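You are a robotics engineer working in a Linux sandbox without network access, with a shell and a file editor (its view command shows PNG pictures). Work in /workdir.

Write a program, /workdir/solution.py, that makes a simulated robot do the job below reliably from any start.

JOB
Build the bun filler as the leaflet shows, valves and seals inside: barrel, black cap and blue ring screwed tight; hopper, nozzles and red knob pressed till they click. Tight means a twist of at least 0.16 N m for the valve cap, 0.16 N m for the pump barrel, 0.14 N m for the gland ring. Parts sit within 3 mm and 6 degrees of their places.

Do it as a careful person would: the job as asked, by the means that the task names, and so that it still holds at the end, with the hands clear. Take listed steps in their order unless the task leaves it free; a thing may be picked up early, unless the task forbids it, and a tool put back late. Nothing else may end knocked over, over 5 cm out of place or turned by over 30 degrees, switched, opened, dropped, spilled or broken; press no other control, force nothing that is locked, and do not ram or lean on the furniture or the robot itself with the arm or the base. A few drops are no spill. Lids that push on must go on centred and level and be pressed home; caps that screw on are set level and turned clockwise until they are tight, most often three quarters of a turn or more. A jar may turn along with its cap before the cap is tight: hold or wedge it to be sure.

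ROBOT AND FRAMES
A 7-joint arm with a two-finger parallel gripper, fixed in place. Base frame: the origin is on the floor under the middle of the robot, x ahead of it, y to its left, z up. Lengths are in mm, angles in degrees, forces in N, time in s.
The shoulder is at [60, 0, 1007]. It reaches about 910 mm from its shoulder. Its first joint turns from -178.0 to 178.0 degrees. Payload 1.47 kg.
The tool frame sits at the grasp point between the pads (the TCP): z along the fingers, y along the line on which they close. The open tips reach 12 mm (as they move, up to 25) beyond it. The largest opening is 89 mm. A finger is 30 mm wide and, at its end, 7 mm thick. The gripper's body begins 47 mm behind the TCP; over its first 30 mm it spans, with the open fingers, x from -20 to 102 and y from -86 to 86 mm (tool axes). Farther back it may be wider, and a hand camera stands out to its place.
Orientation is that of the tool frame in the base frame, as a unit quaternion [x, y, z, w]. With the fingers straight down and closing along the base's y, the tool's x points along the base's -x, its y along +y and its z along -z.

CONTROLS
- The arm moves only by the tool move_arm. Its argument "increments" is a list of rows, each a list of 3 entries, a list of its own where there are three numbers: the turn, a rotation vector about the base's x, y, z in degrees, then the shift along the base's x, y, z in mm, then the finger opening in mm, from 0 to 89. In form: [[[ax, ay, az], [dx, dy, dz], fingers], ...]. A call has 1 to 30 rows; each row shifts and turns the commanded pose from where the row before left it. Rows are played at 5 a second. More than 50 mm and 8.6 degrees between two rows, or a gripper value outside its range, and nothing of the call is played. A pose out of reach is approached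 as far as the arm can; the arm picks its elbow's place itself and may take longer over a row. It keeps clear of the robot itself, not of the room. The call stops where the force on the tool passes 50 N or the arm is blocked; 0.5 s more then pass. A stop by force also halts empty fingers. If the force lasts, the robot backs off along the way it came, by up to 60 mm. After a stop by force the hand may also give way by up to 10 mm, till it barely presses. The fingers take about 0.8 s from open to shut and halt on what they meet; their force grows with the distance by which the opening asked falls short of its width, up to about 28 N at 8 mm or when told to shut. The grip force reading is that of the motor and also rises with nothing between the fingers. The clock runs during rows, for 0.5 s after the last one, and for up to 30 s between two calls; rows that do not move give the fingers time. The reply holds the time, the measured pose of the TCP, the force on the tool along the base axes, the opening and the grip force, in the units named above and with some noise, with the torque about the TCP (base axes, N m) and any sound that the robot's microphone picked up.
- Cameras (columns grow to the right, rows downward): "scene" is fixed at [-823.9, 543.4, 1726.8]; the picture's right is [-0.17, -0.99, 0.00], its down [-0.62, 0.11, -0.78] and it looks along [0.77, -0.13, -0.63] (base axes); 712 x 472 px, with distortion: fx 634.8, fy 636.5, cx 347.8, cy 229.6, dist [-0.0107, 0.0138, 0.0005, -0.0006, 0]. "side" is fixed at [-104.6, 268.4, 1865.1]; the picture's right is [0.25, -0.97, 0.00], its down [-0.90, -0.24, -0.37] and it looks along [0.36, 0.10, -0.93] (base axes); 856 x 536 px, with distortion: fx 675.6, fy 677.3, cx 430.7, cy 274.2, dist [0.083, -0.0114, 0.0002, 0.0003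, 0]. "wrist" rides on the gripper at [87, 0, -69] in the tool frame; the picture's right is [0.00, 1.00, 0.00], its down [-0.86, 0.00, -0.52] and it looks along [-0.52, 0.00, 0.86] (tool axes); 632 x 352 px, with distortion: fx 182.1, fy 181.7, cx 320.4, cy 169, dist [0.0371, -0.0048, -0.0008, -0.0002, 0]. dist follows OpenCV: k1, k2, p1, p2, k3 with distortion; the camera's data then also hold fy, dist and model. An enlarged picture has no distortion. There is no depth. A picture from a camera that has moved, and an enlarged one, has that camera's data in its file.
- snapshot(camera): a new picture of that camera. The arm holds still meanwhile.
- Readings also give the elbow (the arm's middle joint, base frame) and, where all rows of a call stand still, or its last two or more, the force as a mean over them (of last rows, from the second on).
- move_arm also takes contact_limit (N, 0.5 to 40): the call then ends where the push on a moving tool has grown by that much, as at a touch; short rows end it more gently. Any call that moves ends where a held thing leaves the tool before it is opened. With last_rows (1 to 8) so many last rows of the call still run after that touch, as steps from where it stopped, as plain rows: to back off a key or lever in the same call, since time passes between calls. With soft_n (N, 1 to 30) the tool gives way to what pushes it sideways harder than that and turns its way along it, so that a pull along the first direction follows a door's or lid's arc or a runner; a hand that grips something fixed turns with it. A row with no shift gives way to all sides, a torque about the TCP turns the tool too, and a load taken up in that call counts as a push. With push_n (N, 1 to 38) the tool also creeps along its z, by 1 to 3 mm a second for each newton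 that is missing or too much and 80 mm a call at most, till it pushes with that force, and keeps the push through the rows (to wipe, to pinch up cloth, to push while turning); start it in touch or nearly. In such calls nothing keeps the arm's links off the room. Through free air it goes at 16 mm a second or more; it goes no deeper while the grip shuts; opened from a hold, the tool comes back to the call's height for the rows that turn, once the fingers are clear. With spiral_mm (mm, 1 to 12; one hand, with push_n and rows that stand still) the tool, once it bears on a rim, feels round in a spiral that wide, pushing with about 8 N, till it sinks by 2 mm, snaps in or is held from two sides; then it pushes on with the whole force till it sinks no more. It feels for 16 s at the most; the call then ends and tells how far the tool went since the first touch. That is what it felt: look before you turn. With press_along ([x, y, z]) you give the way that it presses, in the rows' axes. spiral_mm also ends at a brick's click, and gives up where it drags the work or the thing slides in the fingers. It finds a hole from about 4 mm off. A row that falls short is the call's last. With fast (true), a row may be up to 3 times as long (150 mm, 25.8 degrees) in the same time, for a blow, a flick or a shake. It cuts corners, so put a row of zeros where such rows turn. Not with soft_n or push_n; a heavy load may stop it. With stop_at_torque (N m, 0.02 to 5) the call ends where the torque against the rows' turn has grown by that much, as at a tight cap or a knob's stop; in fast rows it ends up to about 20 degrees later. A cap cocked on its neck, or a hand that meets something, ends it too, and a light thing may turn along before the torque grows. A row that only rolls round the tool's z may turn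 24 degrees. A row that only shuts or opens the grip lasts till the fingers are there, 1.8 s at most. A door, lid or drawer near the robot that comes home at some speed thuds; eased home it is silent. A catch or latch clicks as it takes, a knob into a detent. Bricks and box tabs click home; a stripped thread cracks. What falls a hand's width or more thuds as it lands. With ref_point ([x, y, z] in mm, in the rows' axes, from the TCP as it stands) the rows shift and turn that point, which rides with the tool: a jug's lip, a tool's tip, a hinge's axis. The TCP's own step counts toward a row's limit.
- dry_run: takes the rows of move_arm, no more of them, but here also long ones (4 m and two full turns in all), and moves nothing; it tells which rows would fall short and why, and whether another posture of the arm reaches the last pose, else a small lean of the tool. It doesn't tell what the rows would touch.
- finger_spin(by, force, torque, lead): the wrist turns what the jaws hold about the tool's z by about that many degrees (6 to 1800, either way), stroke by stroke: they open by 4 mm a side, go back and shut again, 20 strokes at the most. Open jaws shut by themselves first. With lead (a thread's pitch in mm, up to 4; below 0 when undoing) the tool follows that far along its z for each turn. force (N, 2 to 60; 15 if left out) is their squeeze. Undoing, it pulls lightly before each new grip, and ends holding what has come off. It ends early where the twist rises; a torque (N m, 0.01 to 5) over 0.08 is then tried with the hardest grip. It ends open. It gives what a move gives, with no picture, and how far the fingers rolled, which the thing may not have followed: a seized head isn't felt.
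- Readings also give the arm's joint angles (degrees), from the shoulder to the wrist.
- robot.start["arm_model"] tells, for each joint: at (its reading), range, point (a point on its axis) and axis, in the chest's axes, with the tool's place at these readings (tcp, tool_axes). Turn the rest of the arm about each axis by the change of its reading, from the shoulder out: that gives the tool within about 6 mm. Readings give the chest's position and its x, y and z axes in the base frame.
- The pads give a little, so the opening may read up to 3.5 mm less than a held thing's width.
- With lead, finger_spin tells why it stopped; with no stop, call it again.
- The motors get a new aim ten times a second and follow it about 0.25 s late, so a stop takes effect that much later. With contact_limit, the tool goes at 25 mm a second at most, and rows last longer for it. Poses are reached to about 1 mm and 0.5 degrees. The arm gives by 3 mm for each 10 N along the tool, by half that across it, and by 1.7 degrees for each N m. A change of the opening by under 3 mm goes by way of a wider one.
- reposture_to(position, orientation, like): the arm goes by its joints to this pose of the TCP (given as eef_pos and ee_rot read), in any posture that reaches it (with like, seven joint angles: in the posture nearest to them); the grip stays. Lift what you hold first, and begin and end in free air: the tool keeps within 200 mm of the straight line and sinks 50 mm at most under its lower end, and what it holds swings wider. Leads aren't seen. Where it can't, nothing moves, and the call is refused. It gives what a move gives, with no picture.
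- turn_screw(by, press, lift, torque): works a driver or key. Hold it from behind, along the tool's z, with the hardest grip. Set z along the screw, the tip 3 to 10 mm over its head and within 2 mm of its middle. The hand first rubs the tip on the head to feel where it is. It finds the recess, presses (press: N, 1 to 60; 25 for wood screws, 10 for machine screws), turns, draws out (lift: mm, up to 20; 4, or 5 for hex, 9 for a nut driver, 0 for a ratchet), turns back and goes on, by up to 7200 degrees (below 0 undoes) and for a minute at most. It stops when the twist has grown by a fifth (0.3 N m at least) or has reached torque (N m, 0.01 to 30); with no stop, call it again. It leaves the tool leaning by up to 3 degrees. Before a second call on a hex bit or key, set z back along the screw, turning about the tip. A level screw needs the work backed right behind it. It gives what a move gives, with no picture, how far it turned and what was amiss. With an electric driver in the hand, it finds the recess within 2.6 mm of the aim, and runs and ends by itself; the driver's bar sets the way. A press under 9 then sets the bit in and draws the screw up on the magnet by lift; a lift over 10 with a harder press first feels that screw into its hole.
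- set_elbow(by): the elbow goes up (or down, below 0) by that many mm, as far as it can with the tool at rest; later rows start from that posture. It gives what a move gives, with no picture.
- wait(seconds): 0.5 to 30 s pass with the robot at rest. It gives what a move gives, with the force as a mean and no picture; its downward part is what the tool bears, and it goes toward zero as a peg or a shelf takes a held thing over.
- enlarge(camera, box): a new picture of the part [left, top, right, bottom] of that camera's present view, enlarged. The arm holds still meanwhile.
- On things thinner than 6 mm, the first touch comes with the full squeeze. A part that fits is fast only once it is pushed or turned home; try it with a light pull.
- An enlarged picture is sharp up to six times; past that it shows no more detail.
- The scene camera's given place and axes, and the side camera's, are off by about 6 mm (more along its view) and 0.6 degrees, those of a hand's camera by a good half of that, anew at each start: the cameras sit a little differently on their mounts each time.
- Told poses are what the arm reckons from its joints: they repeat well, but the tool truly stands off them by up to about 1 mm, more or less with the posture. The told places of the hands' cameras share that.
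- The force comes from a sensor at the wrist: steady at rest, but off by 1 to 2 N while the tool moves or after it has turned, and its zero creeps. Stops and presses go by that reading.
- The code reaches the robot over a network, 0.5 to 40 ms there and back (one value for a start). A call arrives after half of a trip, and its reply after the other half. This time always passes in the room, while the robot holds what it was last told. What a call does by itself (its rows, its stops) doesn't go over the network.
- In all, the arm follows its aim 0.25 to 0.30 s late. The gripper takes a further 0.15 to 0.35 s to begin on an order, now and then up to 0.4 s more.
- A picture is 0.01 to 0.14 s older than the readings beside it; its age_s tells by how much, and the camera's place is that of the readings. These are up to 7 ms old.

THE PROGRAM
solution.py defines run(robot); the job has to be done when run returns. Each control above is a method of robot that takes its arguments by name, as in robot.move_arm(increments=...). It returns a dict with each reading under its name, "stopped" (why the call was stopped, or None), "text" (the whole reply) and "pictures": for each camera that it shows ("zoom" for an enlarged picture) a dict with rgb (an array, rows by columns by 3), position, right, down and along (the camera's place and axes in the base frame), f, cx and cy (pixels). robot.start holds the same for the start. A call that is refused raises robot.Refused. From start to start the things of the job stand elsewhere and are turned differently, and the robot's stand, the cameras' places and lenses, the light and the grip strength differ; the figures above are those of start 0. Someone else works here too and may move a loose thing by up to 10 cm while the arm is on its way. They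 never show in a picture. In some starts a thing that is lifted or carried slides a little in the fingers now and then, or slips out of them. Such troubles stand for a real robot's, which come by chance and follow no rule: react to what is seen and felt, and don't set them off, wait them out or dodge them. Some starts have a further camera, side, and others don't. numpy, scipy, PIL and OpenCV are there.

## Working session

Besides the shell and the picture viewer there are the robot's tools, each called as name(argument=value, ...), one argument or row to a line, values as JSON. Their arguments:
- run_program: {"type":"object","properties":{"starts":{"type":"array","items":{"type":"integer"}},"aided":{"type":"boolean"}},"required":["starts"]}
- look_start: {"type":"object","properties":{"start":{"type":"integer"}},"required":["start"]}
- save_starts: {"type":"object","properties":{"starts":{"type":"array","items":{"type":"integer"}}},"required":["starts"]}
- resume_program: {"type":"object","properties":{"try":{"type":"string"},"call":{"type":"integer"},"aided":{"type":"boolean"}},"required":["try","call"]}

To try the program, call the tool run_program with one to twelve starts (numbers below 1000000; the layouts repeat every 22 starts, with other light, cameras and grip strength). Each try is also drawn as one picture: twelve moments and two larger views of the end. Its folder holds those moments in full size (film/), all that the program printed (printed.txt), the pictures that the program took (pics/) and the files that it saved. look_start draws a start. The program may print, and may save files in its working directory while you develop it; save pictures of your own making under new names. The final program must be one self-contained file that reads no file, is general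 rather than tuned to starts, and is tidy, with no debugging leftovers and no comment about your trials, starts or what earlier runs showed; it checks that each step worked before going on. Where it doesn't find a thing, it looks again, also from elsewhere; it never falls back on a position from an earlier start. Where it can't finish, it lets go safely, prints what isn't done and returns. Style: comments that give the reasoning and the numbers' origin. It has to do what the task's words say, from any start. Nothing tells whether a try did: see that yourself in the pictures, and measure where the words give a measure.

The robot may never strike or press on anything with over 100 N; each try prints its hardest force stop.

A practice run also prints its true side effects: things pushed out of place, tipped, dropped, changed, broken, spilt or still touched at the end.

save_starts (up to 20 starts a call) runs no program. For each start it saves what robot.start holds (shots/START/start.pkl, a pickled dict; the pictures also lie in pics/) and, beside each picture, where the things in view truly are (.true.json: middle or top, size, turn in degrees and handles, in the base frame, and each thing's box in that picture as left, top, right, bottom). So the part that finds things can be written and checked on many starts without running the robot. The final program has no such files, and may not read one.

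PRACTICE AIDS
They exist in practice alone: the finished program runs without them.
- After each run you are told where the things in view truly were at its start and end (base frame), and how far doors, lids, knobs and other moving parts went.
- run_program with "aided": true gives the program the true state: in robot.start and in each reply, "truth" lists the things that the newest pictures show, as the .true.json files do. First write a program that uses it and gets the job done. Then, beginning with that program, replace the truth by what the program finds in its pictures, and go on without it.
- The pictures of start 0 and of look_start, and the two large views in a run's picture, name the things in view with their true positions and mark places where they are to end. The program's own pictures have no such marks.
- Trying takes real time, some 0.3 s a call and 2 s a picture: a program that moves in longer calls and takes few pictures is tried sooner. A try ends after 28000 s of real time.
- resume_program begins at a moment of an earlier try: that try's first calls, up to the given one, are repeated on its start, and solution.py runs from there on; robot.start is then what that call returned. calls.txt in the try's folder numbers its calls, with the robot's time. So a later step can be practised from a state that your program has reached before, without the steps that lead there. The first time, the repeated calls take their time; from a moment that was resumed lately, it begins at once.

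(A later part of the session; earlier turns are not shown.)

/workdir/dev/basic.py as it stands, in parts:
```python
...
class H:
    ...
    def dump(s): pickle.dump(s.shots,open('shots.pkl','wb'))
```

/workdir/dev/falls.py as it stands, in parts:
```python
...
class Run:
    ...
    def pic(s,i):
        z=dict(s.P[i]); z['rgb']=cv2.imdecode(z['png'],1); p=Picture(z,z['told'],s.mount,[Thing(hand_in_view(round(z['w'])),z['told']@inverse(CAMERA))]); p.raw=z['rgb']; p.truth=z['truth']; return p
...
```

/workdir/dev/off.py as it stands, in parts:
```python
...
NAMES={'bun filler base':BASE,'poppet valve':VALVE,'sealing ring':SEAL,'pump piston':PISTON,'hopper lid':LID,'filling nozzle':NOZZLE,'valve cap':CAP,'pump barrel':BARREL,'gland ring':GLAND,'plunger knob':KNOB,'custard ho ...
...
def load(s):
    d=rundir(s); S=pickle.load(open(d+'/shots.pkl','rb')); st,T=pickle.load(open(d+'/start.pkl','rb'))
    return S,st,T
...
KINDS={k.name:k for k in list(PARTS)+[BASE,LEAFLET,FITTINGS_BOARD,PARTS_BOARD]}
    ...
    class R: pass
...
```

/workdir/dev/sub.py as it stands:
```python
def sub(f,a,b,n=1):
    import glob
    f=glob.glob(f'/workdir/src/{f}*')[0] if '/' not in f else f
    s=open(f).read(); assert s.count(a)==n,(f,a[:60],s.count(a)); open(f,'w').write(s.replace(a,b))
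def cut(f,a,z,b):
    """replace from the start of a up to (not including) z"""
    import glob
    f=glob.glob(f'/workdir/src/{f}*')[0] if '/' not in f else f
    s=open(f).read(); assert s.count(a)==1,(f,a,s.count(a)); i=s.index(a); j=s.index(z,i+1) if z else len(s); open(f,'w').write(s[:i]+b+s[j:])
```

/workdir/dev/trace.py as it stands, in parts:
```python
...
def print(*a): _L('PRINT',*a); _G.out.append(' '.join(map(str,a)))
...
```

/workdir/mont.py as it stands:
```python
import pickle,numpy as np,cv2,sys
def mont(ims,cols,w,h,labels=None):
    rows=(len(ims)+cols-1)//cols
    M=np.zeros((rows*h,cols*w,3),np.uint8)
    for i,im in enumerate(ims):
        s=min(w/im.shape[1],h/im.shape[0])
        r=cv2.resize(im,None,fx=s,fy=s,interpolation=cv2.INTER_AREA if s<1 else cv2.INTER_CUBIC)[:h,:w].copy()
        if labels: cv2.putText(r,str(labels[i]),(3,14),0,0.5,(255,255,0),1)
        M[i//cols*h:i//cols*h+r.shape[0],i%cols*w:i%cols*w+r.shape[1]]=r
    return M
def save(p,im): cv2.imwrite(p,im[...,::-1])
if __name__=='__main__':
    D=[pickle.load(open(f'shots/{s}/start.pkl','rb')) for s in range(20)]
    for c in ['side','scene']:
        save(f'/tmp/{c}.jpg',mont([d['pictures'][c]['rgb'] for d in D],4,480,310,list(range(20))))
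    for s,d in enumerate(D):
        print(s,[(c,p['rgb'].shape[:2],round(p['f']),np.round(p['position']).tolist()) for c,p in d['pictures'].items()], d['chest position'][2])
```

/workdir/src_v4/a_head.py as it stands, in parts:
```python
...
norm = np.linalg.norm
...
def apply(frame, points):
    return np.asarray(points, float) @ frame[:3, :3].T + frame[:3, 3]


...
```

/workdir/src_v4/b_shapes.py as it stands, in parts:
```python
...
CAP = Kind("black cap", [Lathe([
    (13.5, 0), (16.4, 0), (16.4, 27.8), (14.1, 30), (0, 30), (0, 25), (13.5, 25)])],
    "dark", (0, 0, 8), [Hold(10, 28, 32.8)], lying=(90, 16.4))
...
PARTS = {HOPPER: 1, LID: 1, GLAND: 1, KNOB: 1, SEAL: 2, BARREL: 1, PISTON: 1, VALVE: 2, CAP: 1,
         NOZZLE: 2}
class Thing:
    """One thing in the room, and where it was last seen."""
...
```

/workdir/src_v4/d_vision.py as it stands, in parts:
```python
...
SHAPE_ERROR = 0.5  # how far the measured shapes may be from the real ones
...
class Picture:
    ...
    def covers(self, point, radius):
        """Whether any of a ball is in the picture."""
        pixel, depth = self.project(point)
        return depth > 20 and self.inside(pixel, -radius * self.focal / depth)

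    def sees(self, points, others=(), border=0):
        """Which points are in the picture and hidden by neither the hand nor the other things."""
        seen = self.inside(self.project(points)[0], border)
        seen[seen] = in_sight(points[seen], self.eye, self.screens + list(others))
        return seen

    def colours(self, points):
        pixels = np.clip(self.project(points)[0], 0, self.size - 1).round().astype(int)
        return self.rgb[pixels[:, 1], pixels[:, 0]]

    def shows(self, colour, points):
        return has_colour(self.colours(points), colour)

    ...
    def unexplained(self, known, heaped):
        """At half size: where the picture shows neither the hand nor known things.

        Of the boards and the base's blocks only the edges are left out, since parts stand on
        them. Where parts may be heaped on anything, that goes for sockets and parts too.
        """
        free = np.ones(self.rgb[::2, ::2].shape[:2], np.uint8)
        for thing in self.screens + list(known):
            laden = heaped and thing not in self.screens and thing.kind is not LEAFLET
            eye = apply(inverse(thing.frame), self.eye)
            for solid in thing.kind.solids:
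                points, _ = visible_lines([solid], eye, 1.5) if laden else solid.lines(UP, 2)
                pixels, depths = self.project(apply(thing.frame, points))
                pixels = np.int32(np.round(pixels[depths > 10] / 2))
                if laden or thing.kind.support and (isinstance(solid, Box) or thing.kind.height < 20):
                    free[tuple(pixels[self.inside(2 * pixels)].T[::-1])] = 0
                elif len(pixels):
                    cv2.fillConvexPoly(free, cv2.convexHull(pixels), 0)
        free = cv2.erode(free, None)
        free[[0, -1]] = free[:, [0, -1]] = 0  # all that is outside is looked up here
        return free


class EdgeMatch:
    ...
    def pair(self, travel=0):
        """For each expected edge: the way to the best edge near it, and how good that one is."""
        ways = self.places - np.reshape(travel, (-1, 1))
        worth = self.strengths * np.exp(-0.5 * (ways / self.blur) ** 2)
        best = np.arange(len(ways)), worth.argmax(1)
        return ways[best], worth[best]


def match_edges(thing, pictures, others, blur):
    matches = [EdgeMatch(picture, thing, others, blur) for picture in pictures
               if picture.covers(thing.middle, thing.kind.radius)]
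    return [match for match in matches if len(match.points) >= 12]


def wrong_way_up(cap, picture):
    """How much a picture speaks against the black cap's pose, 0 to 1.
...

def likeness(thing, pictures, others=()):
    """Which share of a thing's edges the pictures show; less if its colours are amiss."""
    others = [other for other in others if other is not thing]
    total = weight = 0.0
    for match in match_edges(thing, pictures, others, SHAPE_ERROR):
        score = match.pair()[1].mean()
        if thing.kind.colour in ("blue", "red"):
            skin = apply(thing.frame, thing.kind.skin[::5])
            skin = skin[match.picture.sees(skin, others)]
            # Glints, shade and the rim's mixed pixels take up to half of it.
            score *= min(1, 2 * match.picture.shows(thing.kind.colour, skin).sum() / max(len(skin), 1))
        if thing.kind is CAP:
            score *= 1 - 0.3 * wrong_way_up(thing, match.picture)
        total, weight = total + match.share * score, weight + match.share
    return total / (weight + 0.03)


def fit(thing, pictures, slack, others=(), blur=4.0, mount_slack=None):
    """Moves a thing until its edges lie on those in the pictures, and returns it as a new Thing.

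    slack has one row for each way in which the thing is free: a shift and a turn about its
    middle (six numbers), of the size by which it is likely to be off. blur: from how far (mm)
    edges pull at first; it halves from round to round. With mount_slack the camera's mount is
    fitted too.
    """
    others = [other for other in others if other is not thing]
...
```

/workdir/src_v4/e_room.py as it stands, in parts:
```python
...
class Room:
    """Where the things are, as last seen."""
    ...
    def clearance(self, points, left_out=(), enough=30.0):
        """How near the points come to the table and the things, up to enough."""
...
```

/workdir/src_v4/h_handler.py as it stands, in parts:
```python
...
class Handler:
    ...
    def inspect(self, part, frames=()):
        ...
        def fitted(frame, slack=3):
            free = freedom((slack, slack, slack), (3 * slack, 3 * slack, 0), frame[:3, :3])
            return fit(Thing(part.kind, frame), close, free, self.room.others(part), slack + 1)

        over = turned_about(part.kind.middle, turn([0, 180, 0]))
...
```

```bash
cd /workdir && cat src/b_shapes.py; ./S 023_start96 30 | cut -c1-220
```

```text
# ----------------------------------------------------------------------------------------
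# The things. Sizes are measured from enlarged pictures. Each thing's origin is the middle
# of its foot and its z is up when it stands as the leaflet shows it.
# ----------------------------------------------------------------------------------------

TABLE = 740.0  # height of the table top
BOARD = 8.0  # thickness of the two grey boards
SEAL_REST = 7.0  # the seals wait on little rests on a board

# Axes of the base's five ports, in the base's own frame.
INLET, PUMP, OUTLET = (-66, 17), (20, 17), (86, 17)
SPIGOTS = ((34, -37), (90, -37))

# Where the pads may bear on a part: from which height to which, how thick it is there (a cone:
# at both ends), how far off its axis that is, and how much worse it is than a good hold.
Hold = namedtuple("Hold", "low high width side handicap", defaults=(0, 0))


class Kind:
    """A sort of thing: how it looks and, for a part, how it is held.

    colour, probe: its colour class, and a point of it that shows that colour from all sides.
    squeeze: by how much the opening asked falls short of the width (8 mm is the full force).
    lying: tilt of its axis and height of its origin when it lies on its side.
    support: whether parts can stand on it.
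    """

    def __init__(self, name, solids, colour, probe, holds=(), squeeze=13, lying=None, support=False):
        self.name, self.solids, self.colour, self.probe = name, solids, colour, np.array(probe)
        self.holds, self.squeeze, self.lying, self.support = holds, squeeze, lying, support
        self.skin = np.vstack([solid.skin(3 if holds else 6) for solid in solids])
        self.bounds = Box(self.skin.min(0), self.skin.max(0))
        self.girth, _, self.height = self.bounds.high
        self.middle = self.height / 2 * UP
        self.radius = norm(self.skin - self.middle, axis=1).max()
        self.lever = norm(self.skin - self.probe, axis=1).max()

    def plus(self, part, at, height):
        """This kind with a part of another mounted on it."""
        mounted = Lathe(part.solids[0].section + [0, height], at)
        return Kind(self.name, self.solids + [mounted], self.colour, self.probe, support=self.support)


BASE = Kind("base", [
    Box((-120, -61, 0), (120, 60, 6)),
    Box((-98, -13, 6), (111.8, 46.8, 37.3)),
    Box((18.3, -54.6, 6), (105.7, -13, 29.4)),
    Lathe([(21.8, 37.8), (21.8, 72), (19.6, 72), (18.3, 70.7), (18.3, 56), (8.8, 56),
           (7.9, 55.1), (7.9, 38)], INLET),
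    Lathe([(21.6, 37.8), (21.6, 54), (19.6, 54), (18.3, 52.7), (18.3, 38)], PUMP),
    Lathe([(16, 37.8), (16, 52), (12.7, 52), (12.7, 60.6), (11.5, 61.8), (8.8, 61.8),
           (7.9, 60.9), (7.9, 38)], OUTLET),
    *(Lathe([(0, 30), (4.9, 30), (4.9, 40.8), (3.7, 42), (0, 42)], at) for at in SPIGOTS),
], "grey", (62, -37, 30), support=True)


def holder(at, inner, outer):
    """A ring or a peg, 10 mm high, on a board."""
    return Lathe([(inner, BOARD), (outer, BOARD), (outer, BOARD + 10), (inner, BOARD + 10)], at)


PLATE = Box((-128, -133, 0), (128, 133, BOARD))
FITTINGS_BOARD = Kind("fittings board", [
    PLATE, holder((10, 80), 15.5, 20), holder((-85, -105), 8.5, 13), holder((-25, -105), 8.5, 13),
    holder((40, -105), 0, 4.5), holder((95, -105), 0, 4.5),
], "grey", (0, -120, BOARD), support=True)
PARTS_BOARD = Kind("parts board", [
    PLATE, holder((-55, 60), 19, 26),
    *(Box((x - 3, -109, BOARD), (x + 3, -91, BOARD + SEAL_REST)) for x in (-37, -13, 43, 67)),
], "grey", (0, -120, BOARD), support=True)
# An A3 sheet that leans back by 30 degrees, with its lower edge on a foot 4.5 mm high.
LEAFLET = Kind("leaflet", [Box((-210, 0, 0), (210, 1, 297))], "pale", (0, 0, 15), lying=(30, 4.5))

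VALVE = Kind("valve", [Lathe([
    (0, 0), (6.3, 0), (7.3, 1), (7.3, 14), (6, 16), (6, 35), (5, 36), (0, 36)])],
    "blue", (0, 0, 14), [Hold(25, 36, 12)], lying=(93.6, 8.2))
CAP = Kind("black cap", [Lathe([
    (13.5, 0), (16.4, 0), (16.4, 27.8), (14.1, 30), (0, 30), (0, 25), (13.5, 25)])],
    "dark", (0, 0, 8), [Hold(10, 28, 32.8)], lying=(90, 16.4))
SEAL = Kind("seal", [Lathe([
    (12.1, 0), (16.5, 0), (17.5, 1), (17.5, 5), (16.5, 6), (12.1, 6)])],
    "red", (15, 0, 3), [Hold(-0.8, 6, 35)], squeeze=3.5)
BARREL = Kind("barrel", [Lathe([
    (15, 0), (17.4, 0), (17.4, 10), (21.3, 10), (21.3, 25.2), (17.5, 26.4), (17.5, 90),
    (15, 90)])],
    "neutral", (0, 0, 45), [Hold(60, 90, 35)], lying=(93.2, 22.4))
PISTON = Kind("piston", [Lathe([
    (0, 0), (14.3, 0), (14.3, 16.2), (5.9, 16.2), (5.9, 115), (4, 115), (4, 124), (3, 125),
    (0, 125)])],
    "neutral", (0, 0, 50), [Hold(94, 115, 11.8), Hold(25, 60, 11.8, handicap=4)], lying=(95, 15.5))
GLAND = Kind("blue ring", [Lathe([
    (17.8, 0), (21.9, 0), (21.9, 14.7), (20.7, 16), (6.6, 16), (6.6, 11), (17.8, 11)])],
    "blue", (13, 0, 12), [Hold(2.5, 15, 43.8)], lying=(90, 21.9))
KNOB = Kind("red knob", [Lathe([
    (4.8, 0), (14.7, 0), (15.9, 2), (15.9, 18.5), (13, 23.8), (0, 25), (0, 10), (4.8, 10)])],
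    "red", (0, 0, 14), [Hold(4, 19, 31.8)], lying=(90, 15.9))
# Too wide for the hand, the hopper is pinched by its wall; out of reach there, by its flange.
HOPPER = Kind("hopper", [Lathe([
    (14.7, 0), (17.6, 0), (17.6, 10.5), (22.3, 10.5), (22.3, 15), (17.8, 15), (17.8, 30), (55.1, 75),
    (55.1, 110), (52.3, 110), (52.3, 76.2), (14.7, 30)])],
    "neutral", (0, 0, 60), lying=(63, 14.5),
    holds=[Hold(86, 110, 6.5, 53), Hold(86, 110, 6.5, -53), Hold(10, 15, 44.6, handicap=10)])
LID = Kind("lid", [Lathe([
    (0, 0), (51, 0), (51, 8), (56.7, 9.4), (8.4, 10), (8.4, 19.3), (12.9, 20.3),
    (12.9, 31), (10.9, 33), (0, 33)])],
    "neutral", (0, 0, 12), [Hold(17, 31, 25.8)])
NOZZLE = Kind("nozzle", [Lathe([
    (0, 0), (9.8, 0), (9.8, 16), (8, 16), (6.1, 22), (2.9, 74), (0, 74)])],
    "neutral", (0, 0, 16), [Hold(22, 60, (12.7, 7.8)), Hold(52, 74, (8.8, 6), handicap=1.5)],
    lying=(97, 11.4))

PARTS = {HOPPER: 1, LID: 1, GLAND: 1, KNOB: 1, SEAL: 2, BARREL: 1, PISTON: 1, VALVE: 2, CAP: 1,
         NOZZLE: 2}


class Thing:
    """One thing in the room, and where it was last seen."""

    def __init__(self, kind, frame, score=0.0):
        self.kind, self.frame, self.score = kind, frame, score

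    @property
    def foot(self):
        return self.frame[:3, 3]

    @property
    def axis(self):
        return self.frame[:3, 2]

    @property
    def middle(self):
        return apply(self.frame, self.kind.middle)
## 023_start96 done 6 722 calls 1348.7s END real 7000 cpu 3648 rss 374
   197 !! heard: thud | 198 At the black cap: DEV DROP. | 209 aside None | 209 At the black cap: the hand can't get at the black cap. | 217 aside None | 217 At the black cap: the hand can't get at the black cap. | 225 as
```

```bash
cd /workdir && ./Q 023_start96 190 220; echo; ./Q 023_start102 0 9999 | grep -n -A14 "black cap: DEV DROP"; cat dev/off.py
```

```text
197 . move_a 11 [341.3,239.2,934.6] F [0.2,0.1,0] w 46.8 0 !! heard: thud
198 PRINT At the black cap: DEV DROP.
209 fit#30 inspect black cap score 0.41 foot [344,242.2,770.6] tilt 15.4 ERR [-74.1,133.1,22.8] true tilt 0
209 fit#31 inspect black cap score 0.47 foot [339,241.6,770.7] tilt 12.9 ERR [-73.2,134,23.1] true tilt 0
209 > find_parts ('black cap',[]) cpu 0.2
209 > to_seat None cpu 1.9
209 > aside None cpu 55.6
209 > aside None cpu 142.5
209 PRINT At the black cap: the hand can't get at the black cap.
217 fit#33 inspect black cap score 0.50 foot [340.1,234.4,766.3] tilt 10.5 ERR [-75.2,130.8,18.8] true tilt 0
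217 fit#34 inspect black cap score 0.58 foot [341.2,239.1,762.5] tilt 3.1 ERR [-74.8,132.5,15.1] true tilt 0
217 > find_parts ('black cap',[([313,229,834],37,0.34)]) cpu 0.3
217 > to_seat None cpu 2.2
217 > aside None cpu 62.7
217 > aside None cpu 141.1
217 PRINT At the black cap: the hand can't get at the black cap.

25:198 PRINT At the black cap: DEV DROP.
26-209 fit#28 inspect black cap score 0.42 foot [343.1,631.2,775.7] tilt 3 ERR [-105.2,-34.1,35.4] true tilt 89
27-209 fit#29 inspect black cap score 0.47 foot [343.9,638.8,769.6] tilt 31.3 ERR [-102.7,-33.5,27.1] true tilt 89
28-209 fit#30 inspect black cap score 0.53 foot [344.9,632.1,766.5] tilt 14.2 ERR [-102.2,-36,25.8] true tilt 89
29-209 > find_parts ('black cap',[]) cpu 0.2
30-209 > to_seat None cpu 1.9
31-209 > aside None cpu 58.2
32-217 fit#31 inspect lid score 0.79 foot [199.9,651.4,748.8] tilt 0.3 ERR [0.9,0.5,2] true tilt 0
33-217 > aside p0 w26 tilt 0 g[0,0,41.9] c0 take [78,666,791,-0,0,0] o42 c0 put [50,497,782,0,0,0] o42 c0 cpu 0.4
34-245 fit#35 inspect black cap score 0.52 foot [344.3,632.1,766] tilt 15 ERR [-102.5,-36,25.2] true tilt 89
35-245 fit#36 inspect black cap score 0.62 foot [347.2,628.4,764.6] tilt 2.8 ERR [-101.6,-37.2,24.3] true tilt 89
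36-245 > find_parts ('black cap',[]) cpu 0.2
37-245 > to_seat None cpu 1.9
38-245 > aside None cpu 67.8
39-245 > aside None cpu 147.3
"""offline harness: exec the sources, load collected runs"""
import glob,pickle,sys,time,os
os.environ.setdefault('OMP_NUM_THREADS','1'); os.environ.setdefault('OPENBLAS_NUM_THREADS','1')
sys.path.insert(0,'/workdir')
from mont import mont,save
for _f in sorted(glob.glob('/workdir/src/*.py')): exec(compile(open(_f).read(),_f,'exec'))
NAMES={'bun filler base':BASE,'poppet valve':VALVE,'sealing ring':SEAL,'pump piston':PISTON,'hopper lid':LID,'filling nozzle':NOZZLE,'valve cap':CAP,'pump barrel':BARREL,'gland ring':GLAND,'plunger knob':KNOB,'custard hopper':HOPPER}
def rundir(s): return sorted(glob.glob(f'/workdir/runs/0[01][089]_start{s}'))[-1]
def load(s):
    d=rundir(s); S=pickle.load(open(d+'/shots.pkl','rb')); st,T=pickle.load(open(d+'/start.pkl','rb'))
    return S,st,T
def told_of(z): return pose(z['position'],Rotation.from_matrix(np.c_[z['right'],z['down'],z['along']]).as_matrix())
def pics(S,tag,mount): return [Picture(z,told_of(z),mount,[Thing(hand_in_view(round(z['w'])),z['tool'])]) for z in S if z['cam']=='wrist' and z['tag']==tag]
def draw(p,things,scale=1,others=(),col=(0,255,0)):
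    im=cv2.resize(p.rgb.clip(0,255).astype(np.uint8),None,fx=scale,fy=scale,interpolation=cv2.INTER_CUBIC)
    for t in things:
        if p.project(t.middle)[1]<20: continue
        pts,px,_=p.outline(t,5/scale); ok=p.sees(apply(t.frame,pts),[o for o in others if o is not t])
        for u,v in (px[ok]+.5)*scale-.5: im[int(round(v)),int(round(u))]=col
    return im
KINDS={k.name:k for k in list(PARTS)+[BASE,LEAFLET,FITTINGS_BOARD,PARTS_BOARD]}
_k=BASE
for _i,_s in enumerate(STEPS): KINDS[f'base{_i+1}']=_k=_k.plus(_s.kind,_s.port,_s.seat)
def load_room(s):
    tab,th=pickle.load(open(f'/workdir/dev/room{s}.pkl','rb')); room=Room(); room.table=tab
    th=[Thing(KINDS[n],f) for n,f in th]; room.base=th[0]; room.furniture=th[1:4]; room.loose=th[4:]
    for t in room.loose:
        a=angle_between(t.axis,UP)
        if a<5 or a>170: t.frame=pose([*t.middle[:2],room.ground(t.middle[None])[0]+7*(t.kind is SEAL)])
        else:
            p=apply(t.frame,t.kind.skin); t.frame=shifted(t.frame,max(0,740-p[:,2].min())*UP)
    class R: pass
    r=R(); r.start=pickle.load(open(rundir(s)+'/start.pkl','rb'))[0]
    return room,Arm(r),r
def topdown(room,extra=()):
    im=np.full((560,600,3),255,np.uint8); P=lambda p:(((np.asarray(p)[...,:2]+[200,250])/2*[1,-1]+[0,559]).astype(int))
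    cv2.polylines(im,[cv2.convexHull(P(room.table))],True,(200,150,100))
    for r in (400,715): cv2.circle(im,tuple(P(SHOULDER)),r//2,(200,200,200))
    C={'blue':(0,0,255),'red':(255,0,0),'dark':(0,0,0),'steel':(0,150,150),'grey':(190,190,190),'pale':(220,200,120)}
    for t in room.things:
        q=P(apply(t.frame,t.kind.skin)); q=q[(q>=0).all(1)&(q<[600,560]).all(1)]; im[q[:,1],q[:,0]]=C[t.kind.colour]
        if t.kind in PARTS and t.axis[2]<.99: cv2.arrowedLine(im,tuple(P(t.middle)),tuple(P(t.middle+80*unit(t.axis*[1,1,0]))),(255,0,255))
    for e in extra:
        q=P(e); q=q[(q>=0).all(1)&(q<[600,560]).all(1)]; im[q[:,1],q[:,0]]=(0,200,0)
    return im
def state(run,k,lay):
    st=pickle.load(open(f'/workdir/runs/{run}/states.pkl','rb'))[0][k]
    room,arm,r=load_room(44+lay); f=lambda L:[Thing(KINDS[n],F) for n,F in L]
    room.table=st['table']; room.base=Thing(BASE,st['base']); room.furniture=f(st['furniture']); room.loose=f(st['loose'])
    r.start=dict(r.start); r.start.update(st['start']); return room,Arm(r)
```

```bash
cd /workdir && python dev/fits.py 023_start102 30 36
```

```text
(no output)
```

View /tmp/m.jpg

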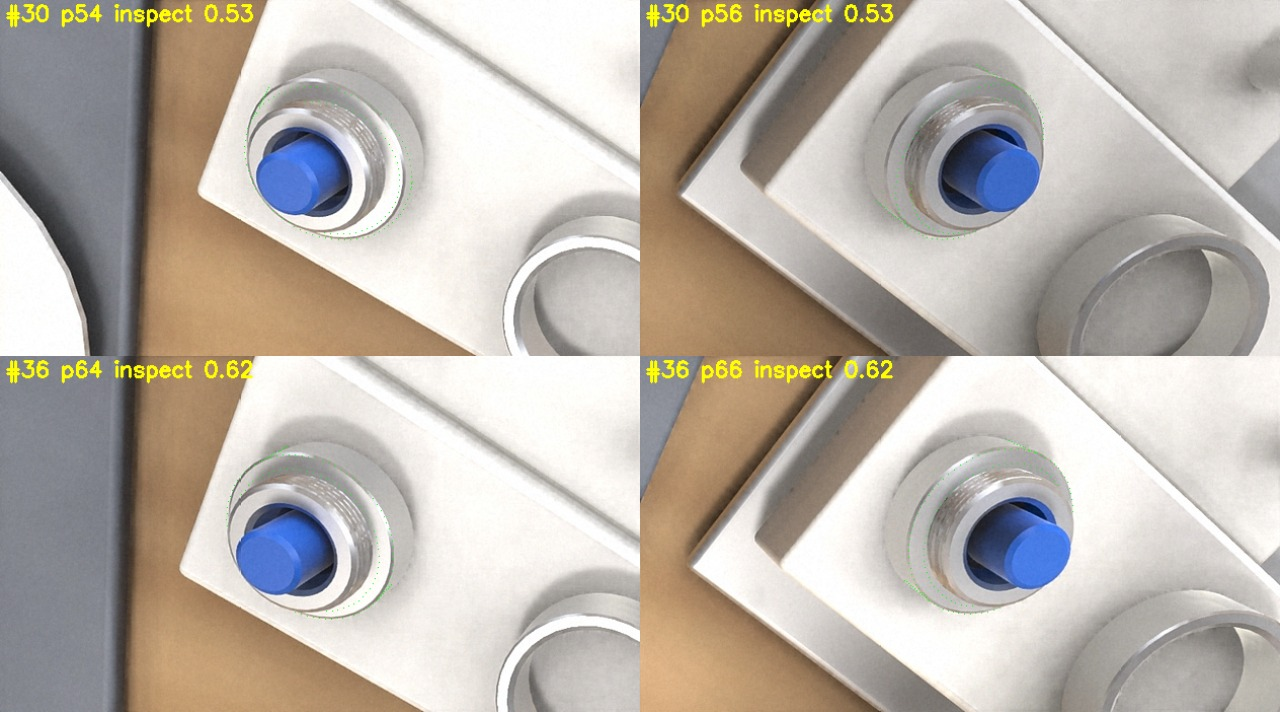

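```bash
cd /workdir && ls runs | sed 's/_start.*//' | uniq -c | tail -14; nproc; cat > dev/test_ghost.py <<'EOF'
exec(open('/workdir/dev/falls.py').read().split("RUNS=")[0])
def one(name):
    try: R=Run(name)
    except Exception as e: return []
    F=pickle.load(open(f'/workdir/runs/{name}/states.pkl','rb'))[1]; out=[]; best={}
    for i,(c,k,f0,f1,ids,sc,oth) in enumerate(F):
        if c=='inspect' and not k.startswith('base') and sc>.33: best[(k,tuple(ids))]=i
    for i in best.values():
        c,k,f0,f1,ids,sc,oth=F[i]; t=Thing(KINDS[k],f1); P=[R.pic(j) for j in ids]
        tr=[x for p in P for x in p.truth if NAMES.get(x['name']) is t.kind]
        err=min([norm(t.middle+R.offset-x['centre']) for x in tr]+[999])
        same=sorted([j for j,(n,x) in enumerate(oth) if n==k and norm((x-f0)[:3,3])<70],key=lambda j:norm((oth[j][1]-f0)[:3,3]))[:1]
        O=[Thing(KINDS[n],x) for j,(n,x) in enumerate(oth) if j not in same or (PARTS[t.kind]>1 and norm((x-f1)[:3,3])>30)]
        tot=w=0; dark=[]; kept=[]
        for m in match_edges(t,P,O,SHAPE_ERROR):
            fr=m.picture.unexplained(O,True); u,v=(m.pixels/2).round().astype(int).T; ok=fr[v,u]>0; kept.append(ok.mean())
            if ok.any(): tot+=m.share*ok.mean()*m.pair()[1][ok].mean(); w+=m.share*ok.mean()
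            skin=apply(t.frame,t.kind.skin[::5]); skin=skin[m.picture.sees(skin,O)]
            dark.append(m.picture.shows(t.kind.colour,skin).mean() if len(skin) else 0)
        room=Room(); room.furniture=[o for o in O if o.kind not in PARTS]
        pen=room.clearance(apply(t.frame,t.kind.skin),enough=5)
        out.append((name,i,k,err,likeness(t,P,O),tot/(w+.03),np.mean(kept),pen,np.mean(dark),norm(t.middle-O[0].middle)<125))
    return out
if __name__=='__main__':
    from multiprocessing import Pool
    names=[os.path.basename(d) for d in sorted(glob.glob('/workdir/runs/*')) if os.path.basename(d)[:3]>='018']
    res=sum(Pool(os.cpu_count()).map(one,names,1),[]); pickle.dump(res,open('/tmp/ghost.pkl','wb'))
    for k in [k.name for k in PARTS]:
        for on in (False,True):
            a=np.array([r[4:9] for r in res if r[2]==k and r[3]<8 and r[9]==on])
            if len(a): print(f'{k:10}',on,len(a),'min old,new,kept,pen,col',a.min(0).round(2),'median',np.median(a,0).round(2))
    for r in res:
        if r[3]>=8 and (r[2]!='black cap' or r[1]%4==0): print(r[:3],np.round(r[3:9],2))
EOF
time python dev/test_ghost.py 2>&1 | tail -70
```

```text
     10 010
      1 011
      2 012
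      1 013
      1 014
      1 015
      8 016
      1 017
      8 018
      8 019
      8 020
      8 021
      1 022
      8 023
2
hopper     False 58 min old,new,kept,pen,col [ 0.58  0.57  0.85 -2.75  1.  ] median [ 0.74  0.74  0.95 -0.53  1.  ]
hopper     True 24 min old,new,kept,pen,col [ 0.72  0.71  0.67 -0.8   0.99] median [0.81 0.8  0.75 0.14 1.  ]
lid        False 59 min old,new,kept,pen,col [ 0.51  0.51  0.8  -1.87  1.  ] median [0.76 0.76 0.96 0.07 1.  ]
lid        True 26 min old,new,kept,pen,col [ 0.5   0.44  0.53 -1.8   1.  ] median [0.72 0.74 0.63 0.06 1.  ]
blue ring  False 44 min old,new,kept,pen,col [ 0.56  0.56  0.94 -1.47  0.84] median [ 0.69  0.69  1.   -0.02  0.94]
blue ring  True 20 min old,new,kept,pen,col [ 0.6   0.6   0.64 -0.36  0.84] median [0.71 0.71 0.72 0.02 0.91]
red knob   False 35 min old,new,kept,pen,col [ 0.49  0.49  0.93 -2.57  0.79] median [ 0.64  0.64  1.   -1.05  0.92]
red knob   True 18 min old,new,kept,pen,col [ 0.68  0.67  0.58 -0.38  0.83] median [0.76 0.75 0.66 0.4  0.89]
seal       False 94 min old,new,kept,pen,col [ 0.64  0.65  0.85 -1.88  0.8 ] median [0.72 0.72 0.88 0.14 0.85]
seal       True 43 min old,new,kept,pen,col [ 0.69  0.67  0.62 -0.71  0.72] median [ 0.76  0.75  0.8  -0.1   0.84]
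barrel     False 42 min old,new,kept,pen,col [ 0.53  0.53  0.92 -2.69  1.  ] median [ 0.66  0.66  0.99 -1.12  1.  ]
barrel     True 20 min old,new,kept,pen,col [ 0.65  0.66  0.64 -1.51  1.  ] median [ 0.71  0.71  0.7  -0.9   1.  ]
piston     False 34 min old,new,kept,pen,col [ 0.58  0.54  0.75 -1.78  0.95] median [0.67 0.65 0.85 0.1  0.99]
piston     True 22 min old,new,kept,pen,col [ 0.62  0.66  0.63 -1.91  0.99] median [ 0.77  0.78  0.77 -0.02  1.  ]
valve      False 71 min old,new,kept,pen,col [ 0.53  0.56  0.88 -1.86  0.49] median [0.69 0.69 1.   0.02 0.8 ]
valve      True 50 min old,new,kept,pen,col [ 0.6   0.56  0.57 -0.89  0.57] median [0.71 0.69 0.69 0.1  0.84]
black cap  False 42 min old,new,kept,pen,col [ 0.45  0.49  0.93 -1.48  0.91] median [0.57 0.61 1.   0.25 0.98]
black cap  True 26 min old,new,kept,pen,col [ 0.45  0.56  0.59 -1.43  0.72] median [0.69 0.66 0.66 0.38 0.95]
nozzle     False 107 min old,new,kept,pen,col [ 0.37  0.38  0.91 -3.11  1.  ] median [ 0.65  0.65  1.   -0.69  1.  ]
nozzle     True 58 min old,new,kept,pen,col [ 0.56  0.55  0.8  -2.45  1.  ] median [ 0.64  0.64  0.87 -0.98  1.  ]
('020_start67', 68, 'piston') [143.55   0.54   0.15   0.44   0.4    0.95]
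('020_start81', 100, 'lid') [ 2.1512e+02  3.9000e-01  1.0000e-01  3.9000e-01 -1.3700e+00  1.0000e+00]
('023_start102', 36, 'black cap') [110.85   0.62   0.43   0.35 -13.77   0.  ]
('023_start102', 40, 'black cap') [110.42   0.59   0.46   0.48 -13.45   0.  ]
('023_start102', 44, 'black cap') [ 1.1075e+02  6.2000e-01  4.5000e-01  4.0000e-01 -1.3960e+01  1.0000e-02]
('023_start102', 48, 'black cap') [110.82   0.6    0.44   0.39 -13.34   0.  ]
('023_start102', 52, 'black cap') [110.88   0.61   0.39   0.37 -13.49   0.  ]
('023_start102', 56, 'black cap') [111.13   0.61   0.44   0.44 -13.93   0.  ]
('023_start102', 60, 'black cap') [111.13   0.59   0.49   0.47 -13.87   0.  ]
('023_start104', 142, 'lid') [ 2.3132e+02  4.4000e-01  5.0000e-02  1.1000e-01 -1.4200e+00  1.0000e+00]
('023_start104', 145, 'lid') [ 2.301e+02  4.700e-01  1.100e-01  3.100e-01 -1.440e+00  9.700e-01]
('023_start104', 148, 'lid') [ 2.3155e+02  3.9000e-01  1.1000e-01  3.1000e-01 -1.4300e+00  9.7000e-01]
('023_start105', 91, 'piston') [212.28   0.36   0.27   0.72   5.     0.97]
('023_start94', 135, 'nozzle') [ 66.55   0.33   0.2    0.67 -11.62   1.  ]
('023_start95', 70, 'barrel') [ 2.6113e+02  3.9000e-01  1.8000e-01  5.7000e-01 -1.3270e+01  9.3000e-01]
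('023_start96', 36, 'black cap') [152.81   0.59   0.41   0.28 -14.39   0.  ]
('023_start96', 40, 'black cap') [152.86   0.59   0.42   0.31 -14.24   0.  ]
('023_start96', 44, 'black cap') [152.77   0.57   0.43   0.29 -14.33   0.  ]
('023_start96', 48, 'black cap') [ 1.5285e+02  5.7000e-01  4.2000e-01  2.8000e-01 -1.4270e+01  2.0000e-02]
('023_start96', 52, 'black cap') [152.83   0.59   0.42   0.27 -14.3    0.  ]
('023_start96', 56, 'black cap') [152.97   0.6    0.44   0.29 -14.24   0.  ]
('023_start96', 60, 'black cap') [152.91   0.6    0.42   0.27 -14.1    0.  ]
('023_start96', 95, 'piston') [227.23   0.46   0.24   0.44   5.     0.97]
('023_start99', 103, 'hopper') [ 2.0241e+02  3.4000e-01  7.0000e-02  5.6000e-01 -1.1510e+01  9.6000e-01]
real	0m41.512s
user	1m17.441s
sys	0m0.552s
```

```bash
cd /workdir && cat > /tmp/e.py <<'EOF'
exec(open('/workdir/dev/sub.py').read())
cut('d_','def likeness(thing','def fit(thing','''def likeness(thing, pictures, others=(), strict=False):
    """Which share of a thing's edges the pictures show; less if its colours are amiss.

    strict: without the edges that the other things would show anyway. The rim of a socket or
    of the hopper must not pass for the part that goes onto it.
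    """
    others = [other for other in others if other is not thing]
    total = weight = 0.0
    for match in match_edges(thing, pictures, others, SHAPE_ERROR):
        picture, counted = match.picture, np.ones(len(match.points))
        if strict:
            u, v = np.int32(np.round(match.pixels / 2)).T
            counted = picture.unexplained(others, heaped=True)[v, u]
        score = (match.pair()[1] * counted).mean()
        if thing.kind.colour in ("blue", "red", "dark"):
            skin = apply(thing.frame, thing.kind.skin[::5])
            skin = skin[picture.sees(skin, others)]
            # Glints, shade and the rim's mixed pixels take up to half of it.
            score *= min(1, 2 * picture.shows(thing.kind.colour, skin).sum() / max(len(skin), 1))
        if thing.kind is CAP:
            score *= 1 - 0.3 * wrong_way_up(thing, picture)
        total, weight = total + match.share * score, weight + match.share * counted.mean()
    return total / (weight + 0.03)


''')
sub('h_','''            return fit(Thing(part.kind, frame), close, free, self.room.others(part), slack + 1)
''','''            seen = fit(Thing(part.kind, frame), close, free, self.room.others(part), slack + 1)
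            return Thing(part.kind, seen.frame, likeness(seen, close, self.room.others(part), strict=True))
''')
EOF
python /tmp/e.py; cat src/c_arm.py
```

```text
# ----------------------------------------------------------------------------------------
# The arm and its hand.
# ----------------------------------------------------------------------------------------

SHOULDER = np.array([60.0, 0.0, 1007.0])
WIDE = 89.0  # the largest opening
OVERHEAD = 1070.0  # with the TCP this high the fingers clear the leaflet, the tallest thing


class Mishap(Exception):
    """A move or a step didn't go as it should."""


def tip_reach(opening):
    """How far the tips stand beyond the TCP: they swing on 55 mm links, from 12 to 25 mm."""
    return np.sqrt(55 ** 2 - (opening / 2 - 9) ** 2) - 30


@lru_cache(maxsize=None)
def hand_shape(opening):
    """The hand as blocks in the tool frame, measured from pictures."""
    y, z = opening / 2, tip_reach(opening)
    # A pad, its holder and three blocks for the links.
    finger = [((-16, y, z - 41), (16, y + 7, z)), ((-8, y, z - 52), (8, y + 14, z - 9)),
              ((-14, min(y, 13), -62), (14, y + 18, z - 40)), ((-7, y + 10, z - 75), (7, y + 33, z - 42)),
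              ((-7, y + 30, z - 95), (7, min(y + 52, 86), z - 55))]
    # The gripper's body, which widens toward the wrist; the wrist; the camera and its strut;
    # the black box on the other side. All have 2 mm to spare for a slight lean of the hand.
    body = [((-27, -52, -80), (29, 52, -47)), ((-35, -53, -120), (35, 53, -80)),
            ((-40, -55, -185), (40, 52, -120)), ((-45, -45, -290), (45, 45, -185)),
            ((72, -15, -103), (109, 15, -65)), ((30, -8, -131), (80, 8, -88)),
            ((-59, -19, -122), (-30, 19, -81))]
    fingers = [Box(np.multiply(a, (1, side, 1)), np.multiply(b, (1, side, 1)))
               for a, b in finger for side in (1, -1)]
    return fingers + [Box(*corners) for corners in body]


@lru_cache(maxsize=None)
def hand_points(opening):
    """Points all over the hand, for keeping it clear of things.

    The pads end 2.5 mm short: so the same clearance that keeps the hand 3 mm from its
    neighbours lets the tips go down to half a millimetre over the table.
    """
    boxes = hand_shape(opening)
    points = np.vstack([box.skin(4 if k < 4 else 10) for k, box in enumerate(boxes)])
    return np.minimum(points, [np.inf, np.inf, tip_reach(opening) - 2.5])


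@lru_cache(maxsize=None)
def hand_in_view(opening):
    """What the camera sees of the hand: the fingers and the front of the body."""
    boxes = hand_shape(opening)
    return Kind("hand", boxes[:6] + boxes[10:11], "dark", (0, 0, 0))


def pointing_down(heading, pitch=0.0):
    """The tool's axes with its camera side toward the heading; a pitch lifts that side."""
    x = level(heading)
    return np.stack([x, np.cross(-UP, x), -UP], 1) @ turn([0, pitch, 0])


def to_polar(frame):
    """A tool pose as the arm sees it: azimuth, radius, height, heading and lean (two numbers).

    Heading and lean count from the arm's own direction, so the heading is close to the
    wrist's roll. A path that is straight in these numbers never winds the wrist past its end.
    """
    out = frame[:3, 3] - SHOULDER
    azimuth = azimuth_of(out)
    local = turn(-azimuth * UP) @ frame[:3, :3]
    lean = swing(-UP, local[:, 2])
    heading = azimuth_of(lean.T @ local[:, 0])
    return np.array([azimuth, norm(out[:2]), frame[2, 3], heading, *turn_vector(lean)[:2]])


def from_polar(polar):
    azimuth, radius, height, heading, *lean = polar
    position = np.append((SHOULDER + radius * level(azimuth))[:2], height)
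    return pose(position, turn(azimuth * UP) @ turn([*lean, 0]) @ pointing_down(heading))


def polar_path(start, goal):
    """Poses along the arm's natural arc from start to goal, about one row apart."""
    a, b = to_polar(start), to_polar(goal)
    d = np.abs(b - a)
    length = norm([np.radians(d[0]) * max(a[1], b[1]), d[1], d[2]])
    angle = norm([b[0] + b[3] - a[0] - a[3], d[4], d[5]])
    return [from_polar(p) for p in np.linspace(a, b, int(max(length / 45, angle / 7.5)) + 2)[1:]]


class Arm:
    """Moves the tool through poses and keeps the newest readings."""

    def __init__(self, robot):
        self.robot = robot
        self.reading = robot.start
        self.model = {key: np.array(value) for key, value in robot.start["arm_model"].items()}
        self.chest = pose(robot.start["chest position"], np.array(robot.start["chest axes"]).T)
        self.opening = WIDE
        self.caught = 0  # how many catches have been heard to take, and not to let go again

    @property
    def tool(self):
        return pose(self.reading["eef_pos"], Rotation.from_quat(self.reading["ee_rot"]).as_matrix())

    @property
    def width(self):
        return self.reading["gripper_width"]

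    @property
    def force(self):
        return np.array(self.reading["contact_force"])

    def forward(self, joints):
        """The tool's pose and each joint's point and axis at these joint angles."""
        motion, points, axes = self.chest, [], []
        for point, axis, angle in zip(self.model["point"], self.model["axis"],
                                      joints - self.model["at"]):
            points.append(apply(motion, point))
            axes.append(motion[:3, :3] @ axis)
            motion = motion @ turned_about(point, turn(axis * angle))
        tool = motion @ pose(self.model["tcp"], self.model["tool_axes"].T)
        return tool, np.array(points), np.array(axes)

    def posture(self, frame):
        """Joint angles and points that reach a pose with the elbow up (joint 3 at 0), or None."""
        # The wrist's centre, 247 mm behind the TCP and 76 mm off the tool's axis, can't be
        # farther from the shoulder than upper arm and forearm are long.
        x, y, z = apply(inverse(frame), SHOULDER)
        if np.hypot(np.hypot(x, y) - 76, z + 247) > 645:
            return None
        azimuth, _, _, heading, *_ = to_polar(frame)
        joints = np.array([azimuth, 15, 0, 105, 0, 60, -heading])
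        free = [0, 1, 3, 4, 5, 6]
        for _ in range(25):
            tool, points, axes = self.forward(joints)
            # One radian of turn counts as 200 mm of shift.
            error = np.append(frame[:3, 3] - tool[:3, 3],
                              200 * np.radians(turn_vector(frame @ inverse(tool))))
            if norm(error) < 0.5:
                break
            slope = np.hstack([np.cross(axes, tool[:3, 3] - points), 200 * axes])[free].T
            step = np.degrees(np.linalg.solve(slope.T @ slope + 25 * np.eye(6), slope.T @ error))
            joints[free] += step * min(1, 25 / np.abs(step).max())
        else:
            return None
        # Keep off a stretched or folded elbow and a straight wrist, where the arm can't follow
        # a line. The last 10 degrees of roll, past the joint's end, come from a swing of the elbow.
        low, high = (-170, -80, -1, 20, -120, 14, -185), (170, 105, 1, 172, 120, 150, 185)
        return (joints, points) if np.all((joints > low) & (joints < high)) else None

    def row(self, shift=(0, 0, 0), rotation=(0, 0, 0)):
        return [[float(angle) for angle in rotation], [float(way) for way in shift], self.opening]

    def rows(self, frames, step=48.0, twist=8.5):
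        """Rows from the present pose through the poses, none longer than step or twist."""
        rows = []
        for last, frame in zip([self.tool] + frames, frames):
            shift, rotation = (frame - last)[:3, 3], turn_vector(frame @ inverse(last))
            count = int(max(norm(shift) / step, norm(rotation) / twist)) + 1
            rows += [self.row(shift / count, rotation / count)] * count
        return rows

    def note(self, reply):
        self.reading = reply
        sounds = " ".join(re.findall("heard:(.*)", reply["text"]))
        self.caught = max(self.caught + len(re.findall("snap|click", sounds)) - sounds.count("pop"), 0)

    def play(self, rows, **options):
        """Plays rows. Returns why the arm stopped early, or None."""
        for first in range(0, len(rows), 30):
            self.note(self.robot.move_arm(increments=rows[first:first + 30], **options))
            if self.reading["stopped"] or "out of reach" in self.reading["text"]:
                return self.reading["stopped"] or "out of reach"
        return None

    def move(self, frames, step=48.0, **options):
        """Moves through poses where nothing should be in the way, and comes to rest."""
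        stopped = self.play(self.rows(frames, step) + [self.row()], **options)
        if stopped:
            raise Mishap(f"the arm stopped on its way ({stopped})")

    def nudge(self, shift=(0, 0, 0), rotation=(0, 0, 0)):
        """One short row. It adds to the commanded pose, so a push that is there stays."""
        self.play([self.row(shift, rotation)])

    def settle(self, frame):
        """Takes out what friction in the joints leaves of a move, up to a millimetre."""
        for _ in range(3):
            shift, rotation = (frame - self.tool)[:3, 3], turn_vector(frame @ inverse(self.tool))
            if norm(shift) < 0.6 and norm(rotation) < 0.5:
                break
            self.nudge(0.6 * shift, 0.6 * rotation)  # a joint that breaks loose goes a little far

    def can_follow(self, frames):
        """Asks the robot whether the arm gets through the poses from where it is."""
        frames = frames[::-1][::len(frames) // 30 + 1][::-1]
        return "would fall short" not in self.robot.dry_run(increments=self.rows(frames, np.inf, np.inf))

    def set_fingers(self, opening):
        self.opening = float(np.clip(opening, 0, WIDE))
        self.play([self.row()] * 2)

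    def raise_elbow(self):
        """The arm drops its elbow when the wrist nears its end; this brings it back up."""
        posture = self.posture(self.tool)
        sag = posture[1][3, 2] - self.reading["elbow"][2] if posture else 0
        if sag > 30 and abs(posture[0][6]) < 135:
            self.note(self.robot.set_elbow(by=float(sag)))

    def reposture(self, frame):
        """Goes to a pose in the plain elbow-up posture."""
        self.note(self.robot.reposture_to(
            position=frame[:3, 3].tolist(), like=self.posture(frame)[0].tolist(),
            orientation=Rotation.from_matrix(frame[:3, :3]).as_quat().tolist()))

    def spin(self, by, **options):
        """Turns what is between the fingers by at least so much. Whether the twist stopped it."""
        # The strokes are 180 degrees long. A first, shorter one centres them in the wrist's
        # range, near whose ends the elbow would swing out.
        first = np.copysign(90, by) - self.reading["joint angles"][6]
        for angle in (first, by) if first * np.sign(by) > 30 else (by,):
            self.note(self.robot.finger_spin(by=float(angle), **options))
            self.opening = min(self.width, WIDE)
            if self.reading["stopped"]:
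                return "twist" in self.reading["stopped"]
        return False
```

```bash
cd /workdir && cat > /tmp/e.py <<'EOF'
exec(open('/workdir/dev/sub.py').read())
sub('d_','''        for thing in self.screens + list(known):
            laden''','''        for thing in self.screens + [thing for thing in known if self.covers(thing.middle, 2 * thing.kind.radius)]:
            laden''')
EOF
cat > /tmp/t.py <<'EOF'
exec(open('/workdir/dev/falls.py').read().split("RUNS=")[0])
import collections
res=collections.defaultdict(list)
for d in sorted(glob.glob('/workdir/runs/*')):
    name=os.path.basename(d)
    if name[:3]<'016': continue
    try: R=Run(name)
    except Exception: continue
    F=pickle.load(open(d+'/states.pkl','rb'))[1]
    for i,(c,k,f0,f1,ids,sc,oth) in enumerate(F):
        if k!='black cap' or sc<.4: continue
        t=Thing(CAP,f1)
        for j in ids:
            p=R.pic(j); tr=[x for x in p.truth if NAMES.get(x['name']) is CAP]
            if not tr or norm(t.middle-tr[0]['centre'])>8: continue
            skin=apply(f1,CAP.skin[::5]); skin=skin[p.sees(skin)]
            res[c].append(np.percentile(p.colours(skin).max(1)+4,[25,50]))
for c,a in res.items(): print(c,len(a),np.percentile(a,[0,50,90,100],axis=0).T.round())
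R=Run('023_start99'); room,arm=R.room(R.ST[5]); p=R.pic(60); t0=time.time(); p.unexplained(room.things,True); print(time.time()-t0)
EOF
python /tmp/t.py; ./Q 023_start99 0 9999 | grep -A12 "STEP 10"
```

```text
inspect 272 [[11. 48. 65. 80.]
 [35. 57. 73. 89.]]
take 52 [[ 9. 43. 57. 68.]
 [36. 53. 67. 87.]]
check_hold 70 [[ 7. 37. 52. 74.]
 [24. 48. 69. 92.]]
check_neighbours 3 [[40. 40. 46. 48.]
 [44. 50. 54. 55.]]
0.019567012786865234
799 ==== STEP 10 lid
807 fit#116 inspect lid score 0.54 foot [225.1,475.3,781.1] tilt 153.6 ERR [0.2,1.4,-1] true tilt 154
807 > to_seat None cpu 0.6
807 > aside None cpu 0.2
807 > aside None cpu 1.5
807 PRINT At the lid: the hand can't get at the lid.
815 fit#117 inspect lid score 0.52 foot [225,475.5,781.4] tilt 153.6 ERR [0.1,1.6,-0.7] true tilt 154
815 > find_parts ('lid',[([230,481,766],154,0.7)]) cpu 3.2
815 > to_seat None cpu 0.1
815 > aside None cpu 0.2
815 > aside None cpu 1.3
815 PRINT At the lid: the hand can't get at the lid.
823 fit#118 inspect lid score 0.53 foot [225.2,475.3,781] tilt 153.6 ERR [0.2,1.4,-1.1] true tilt 154
```

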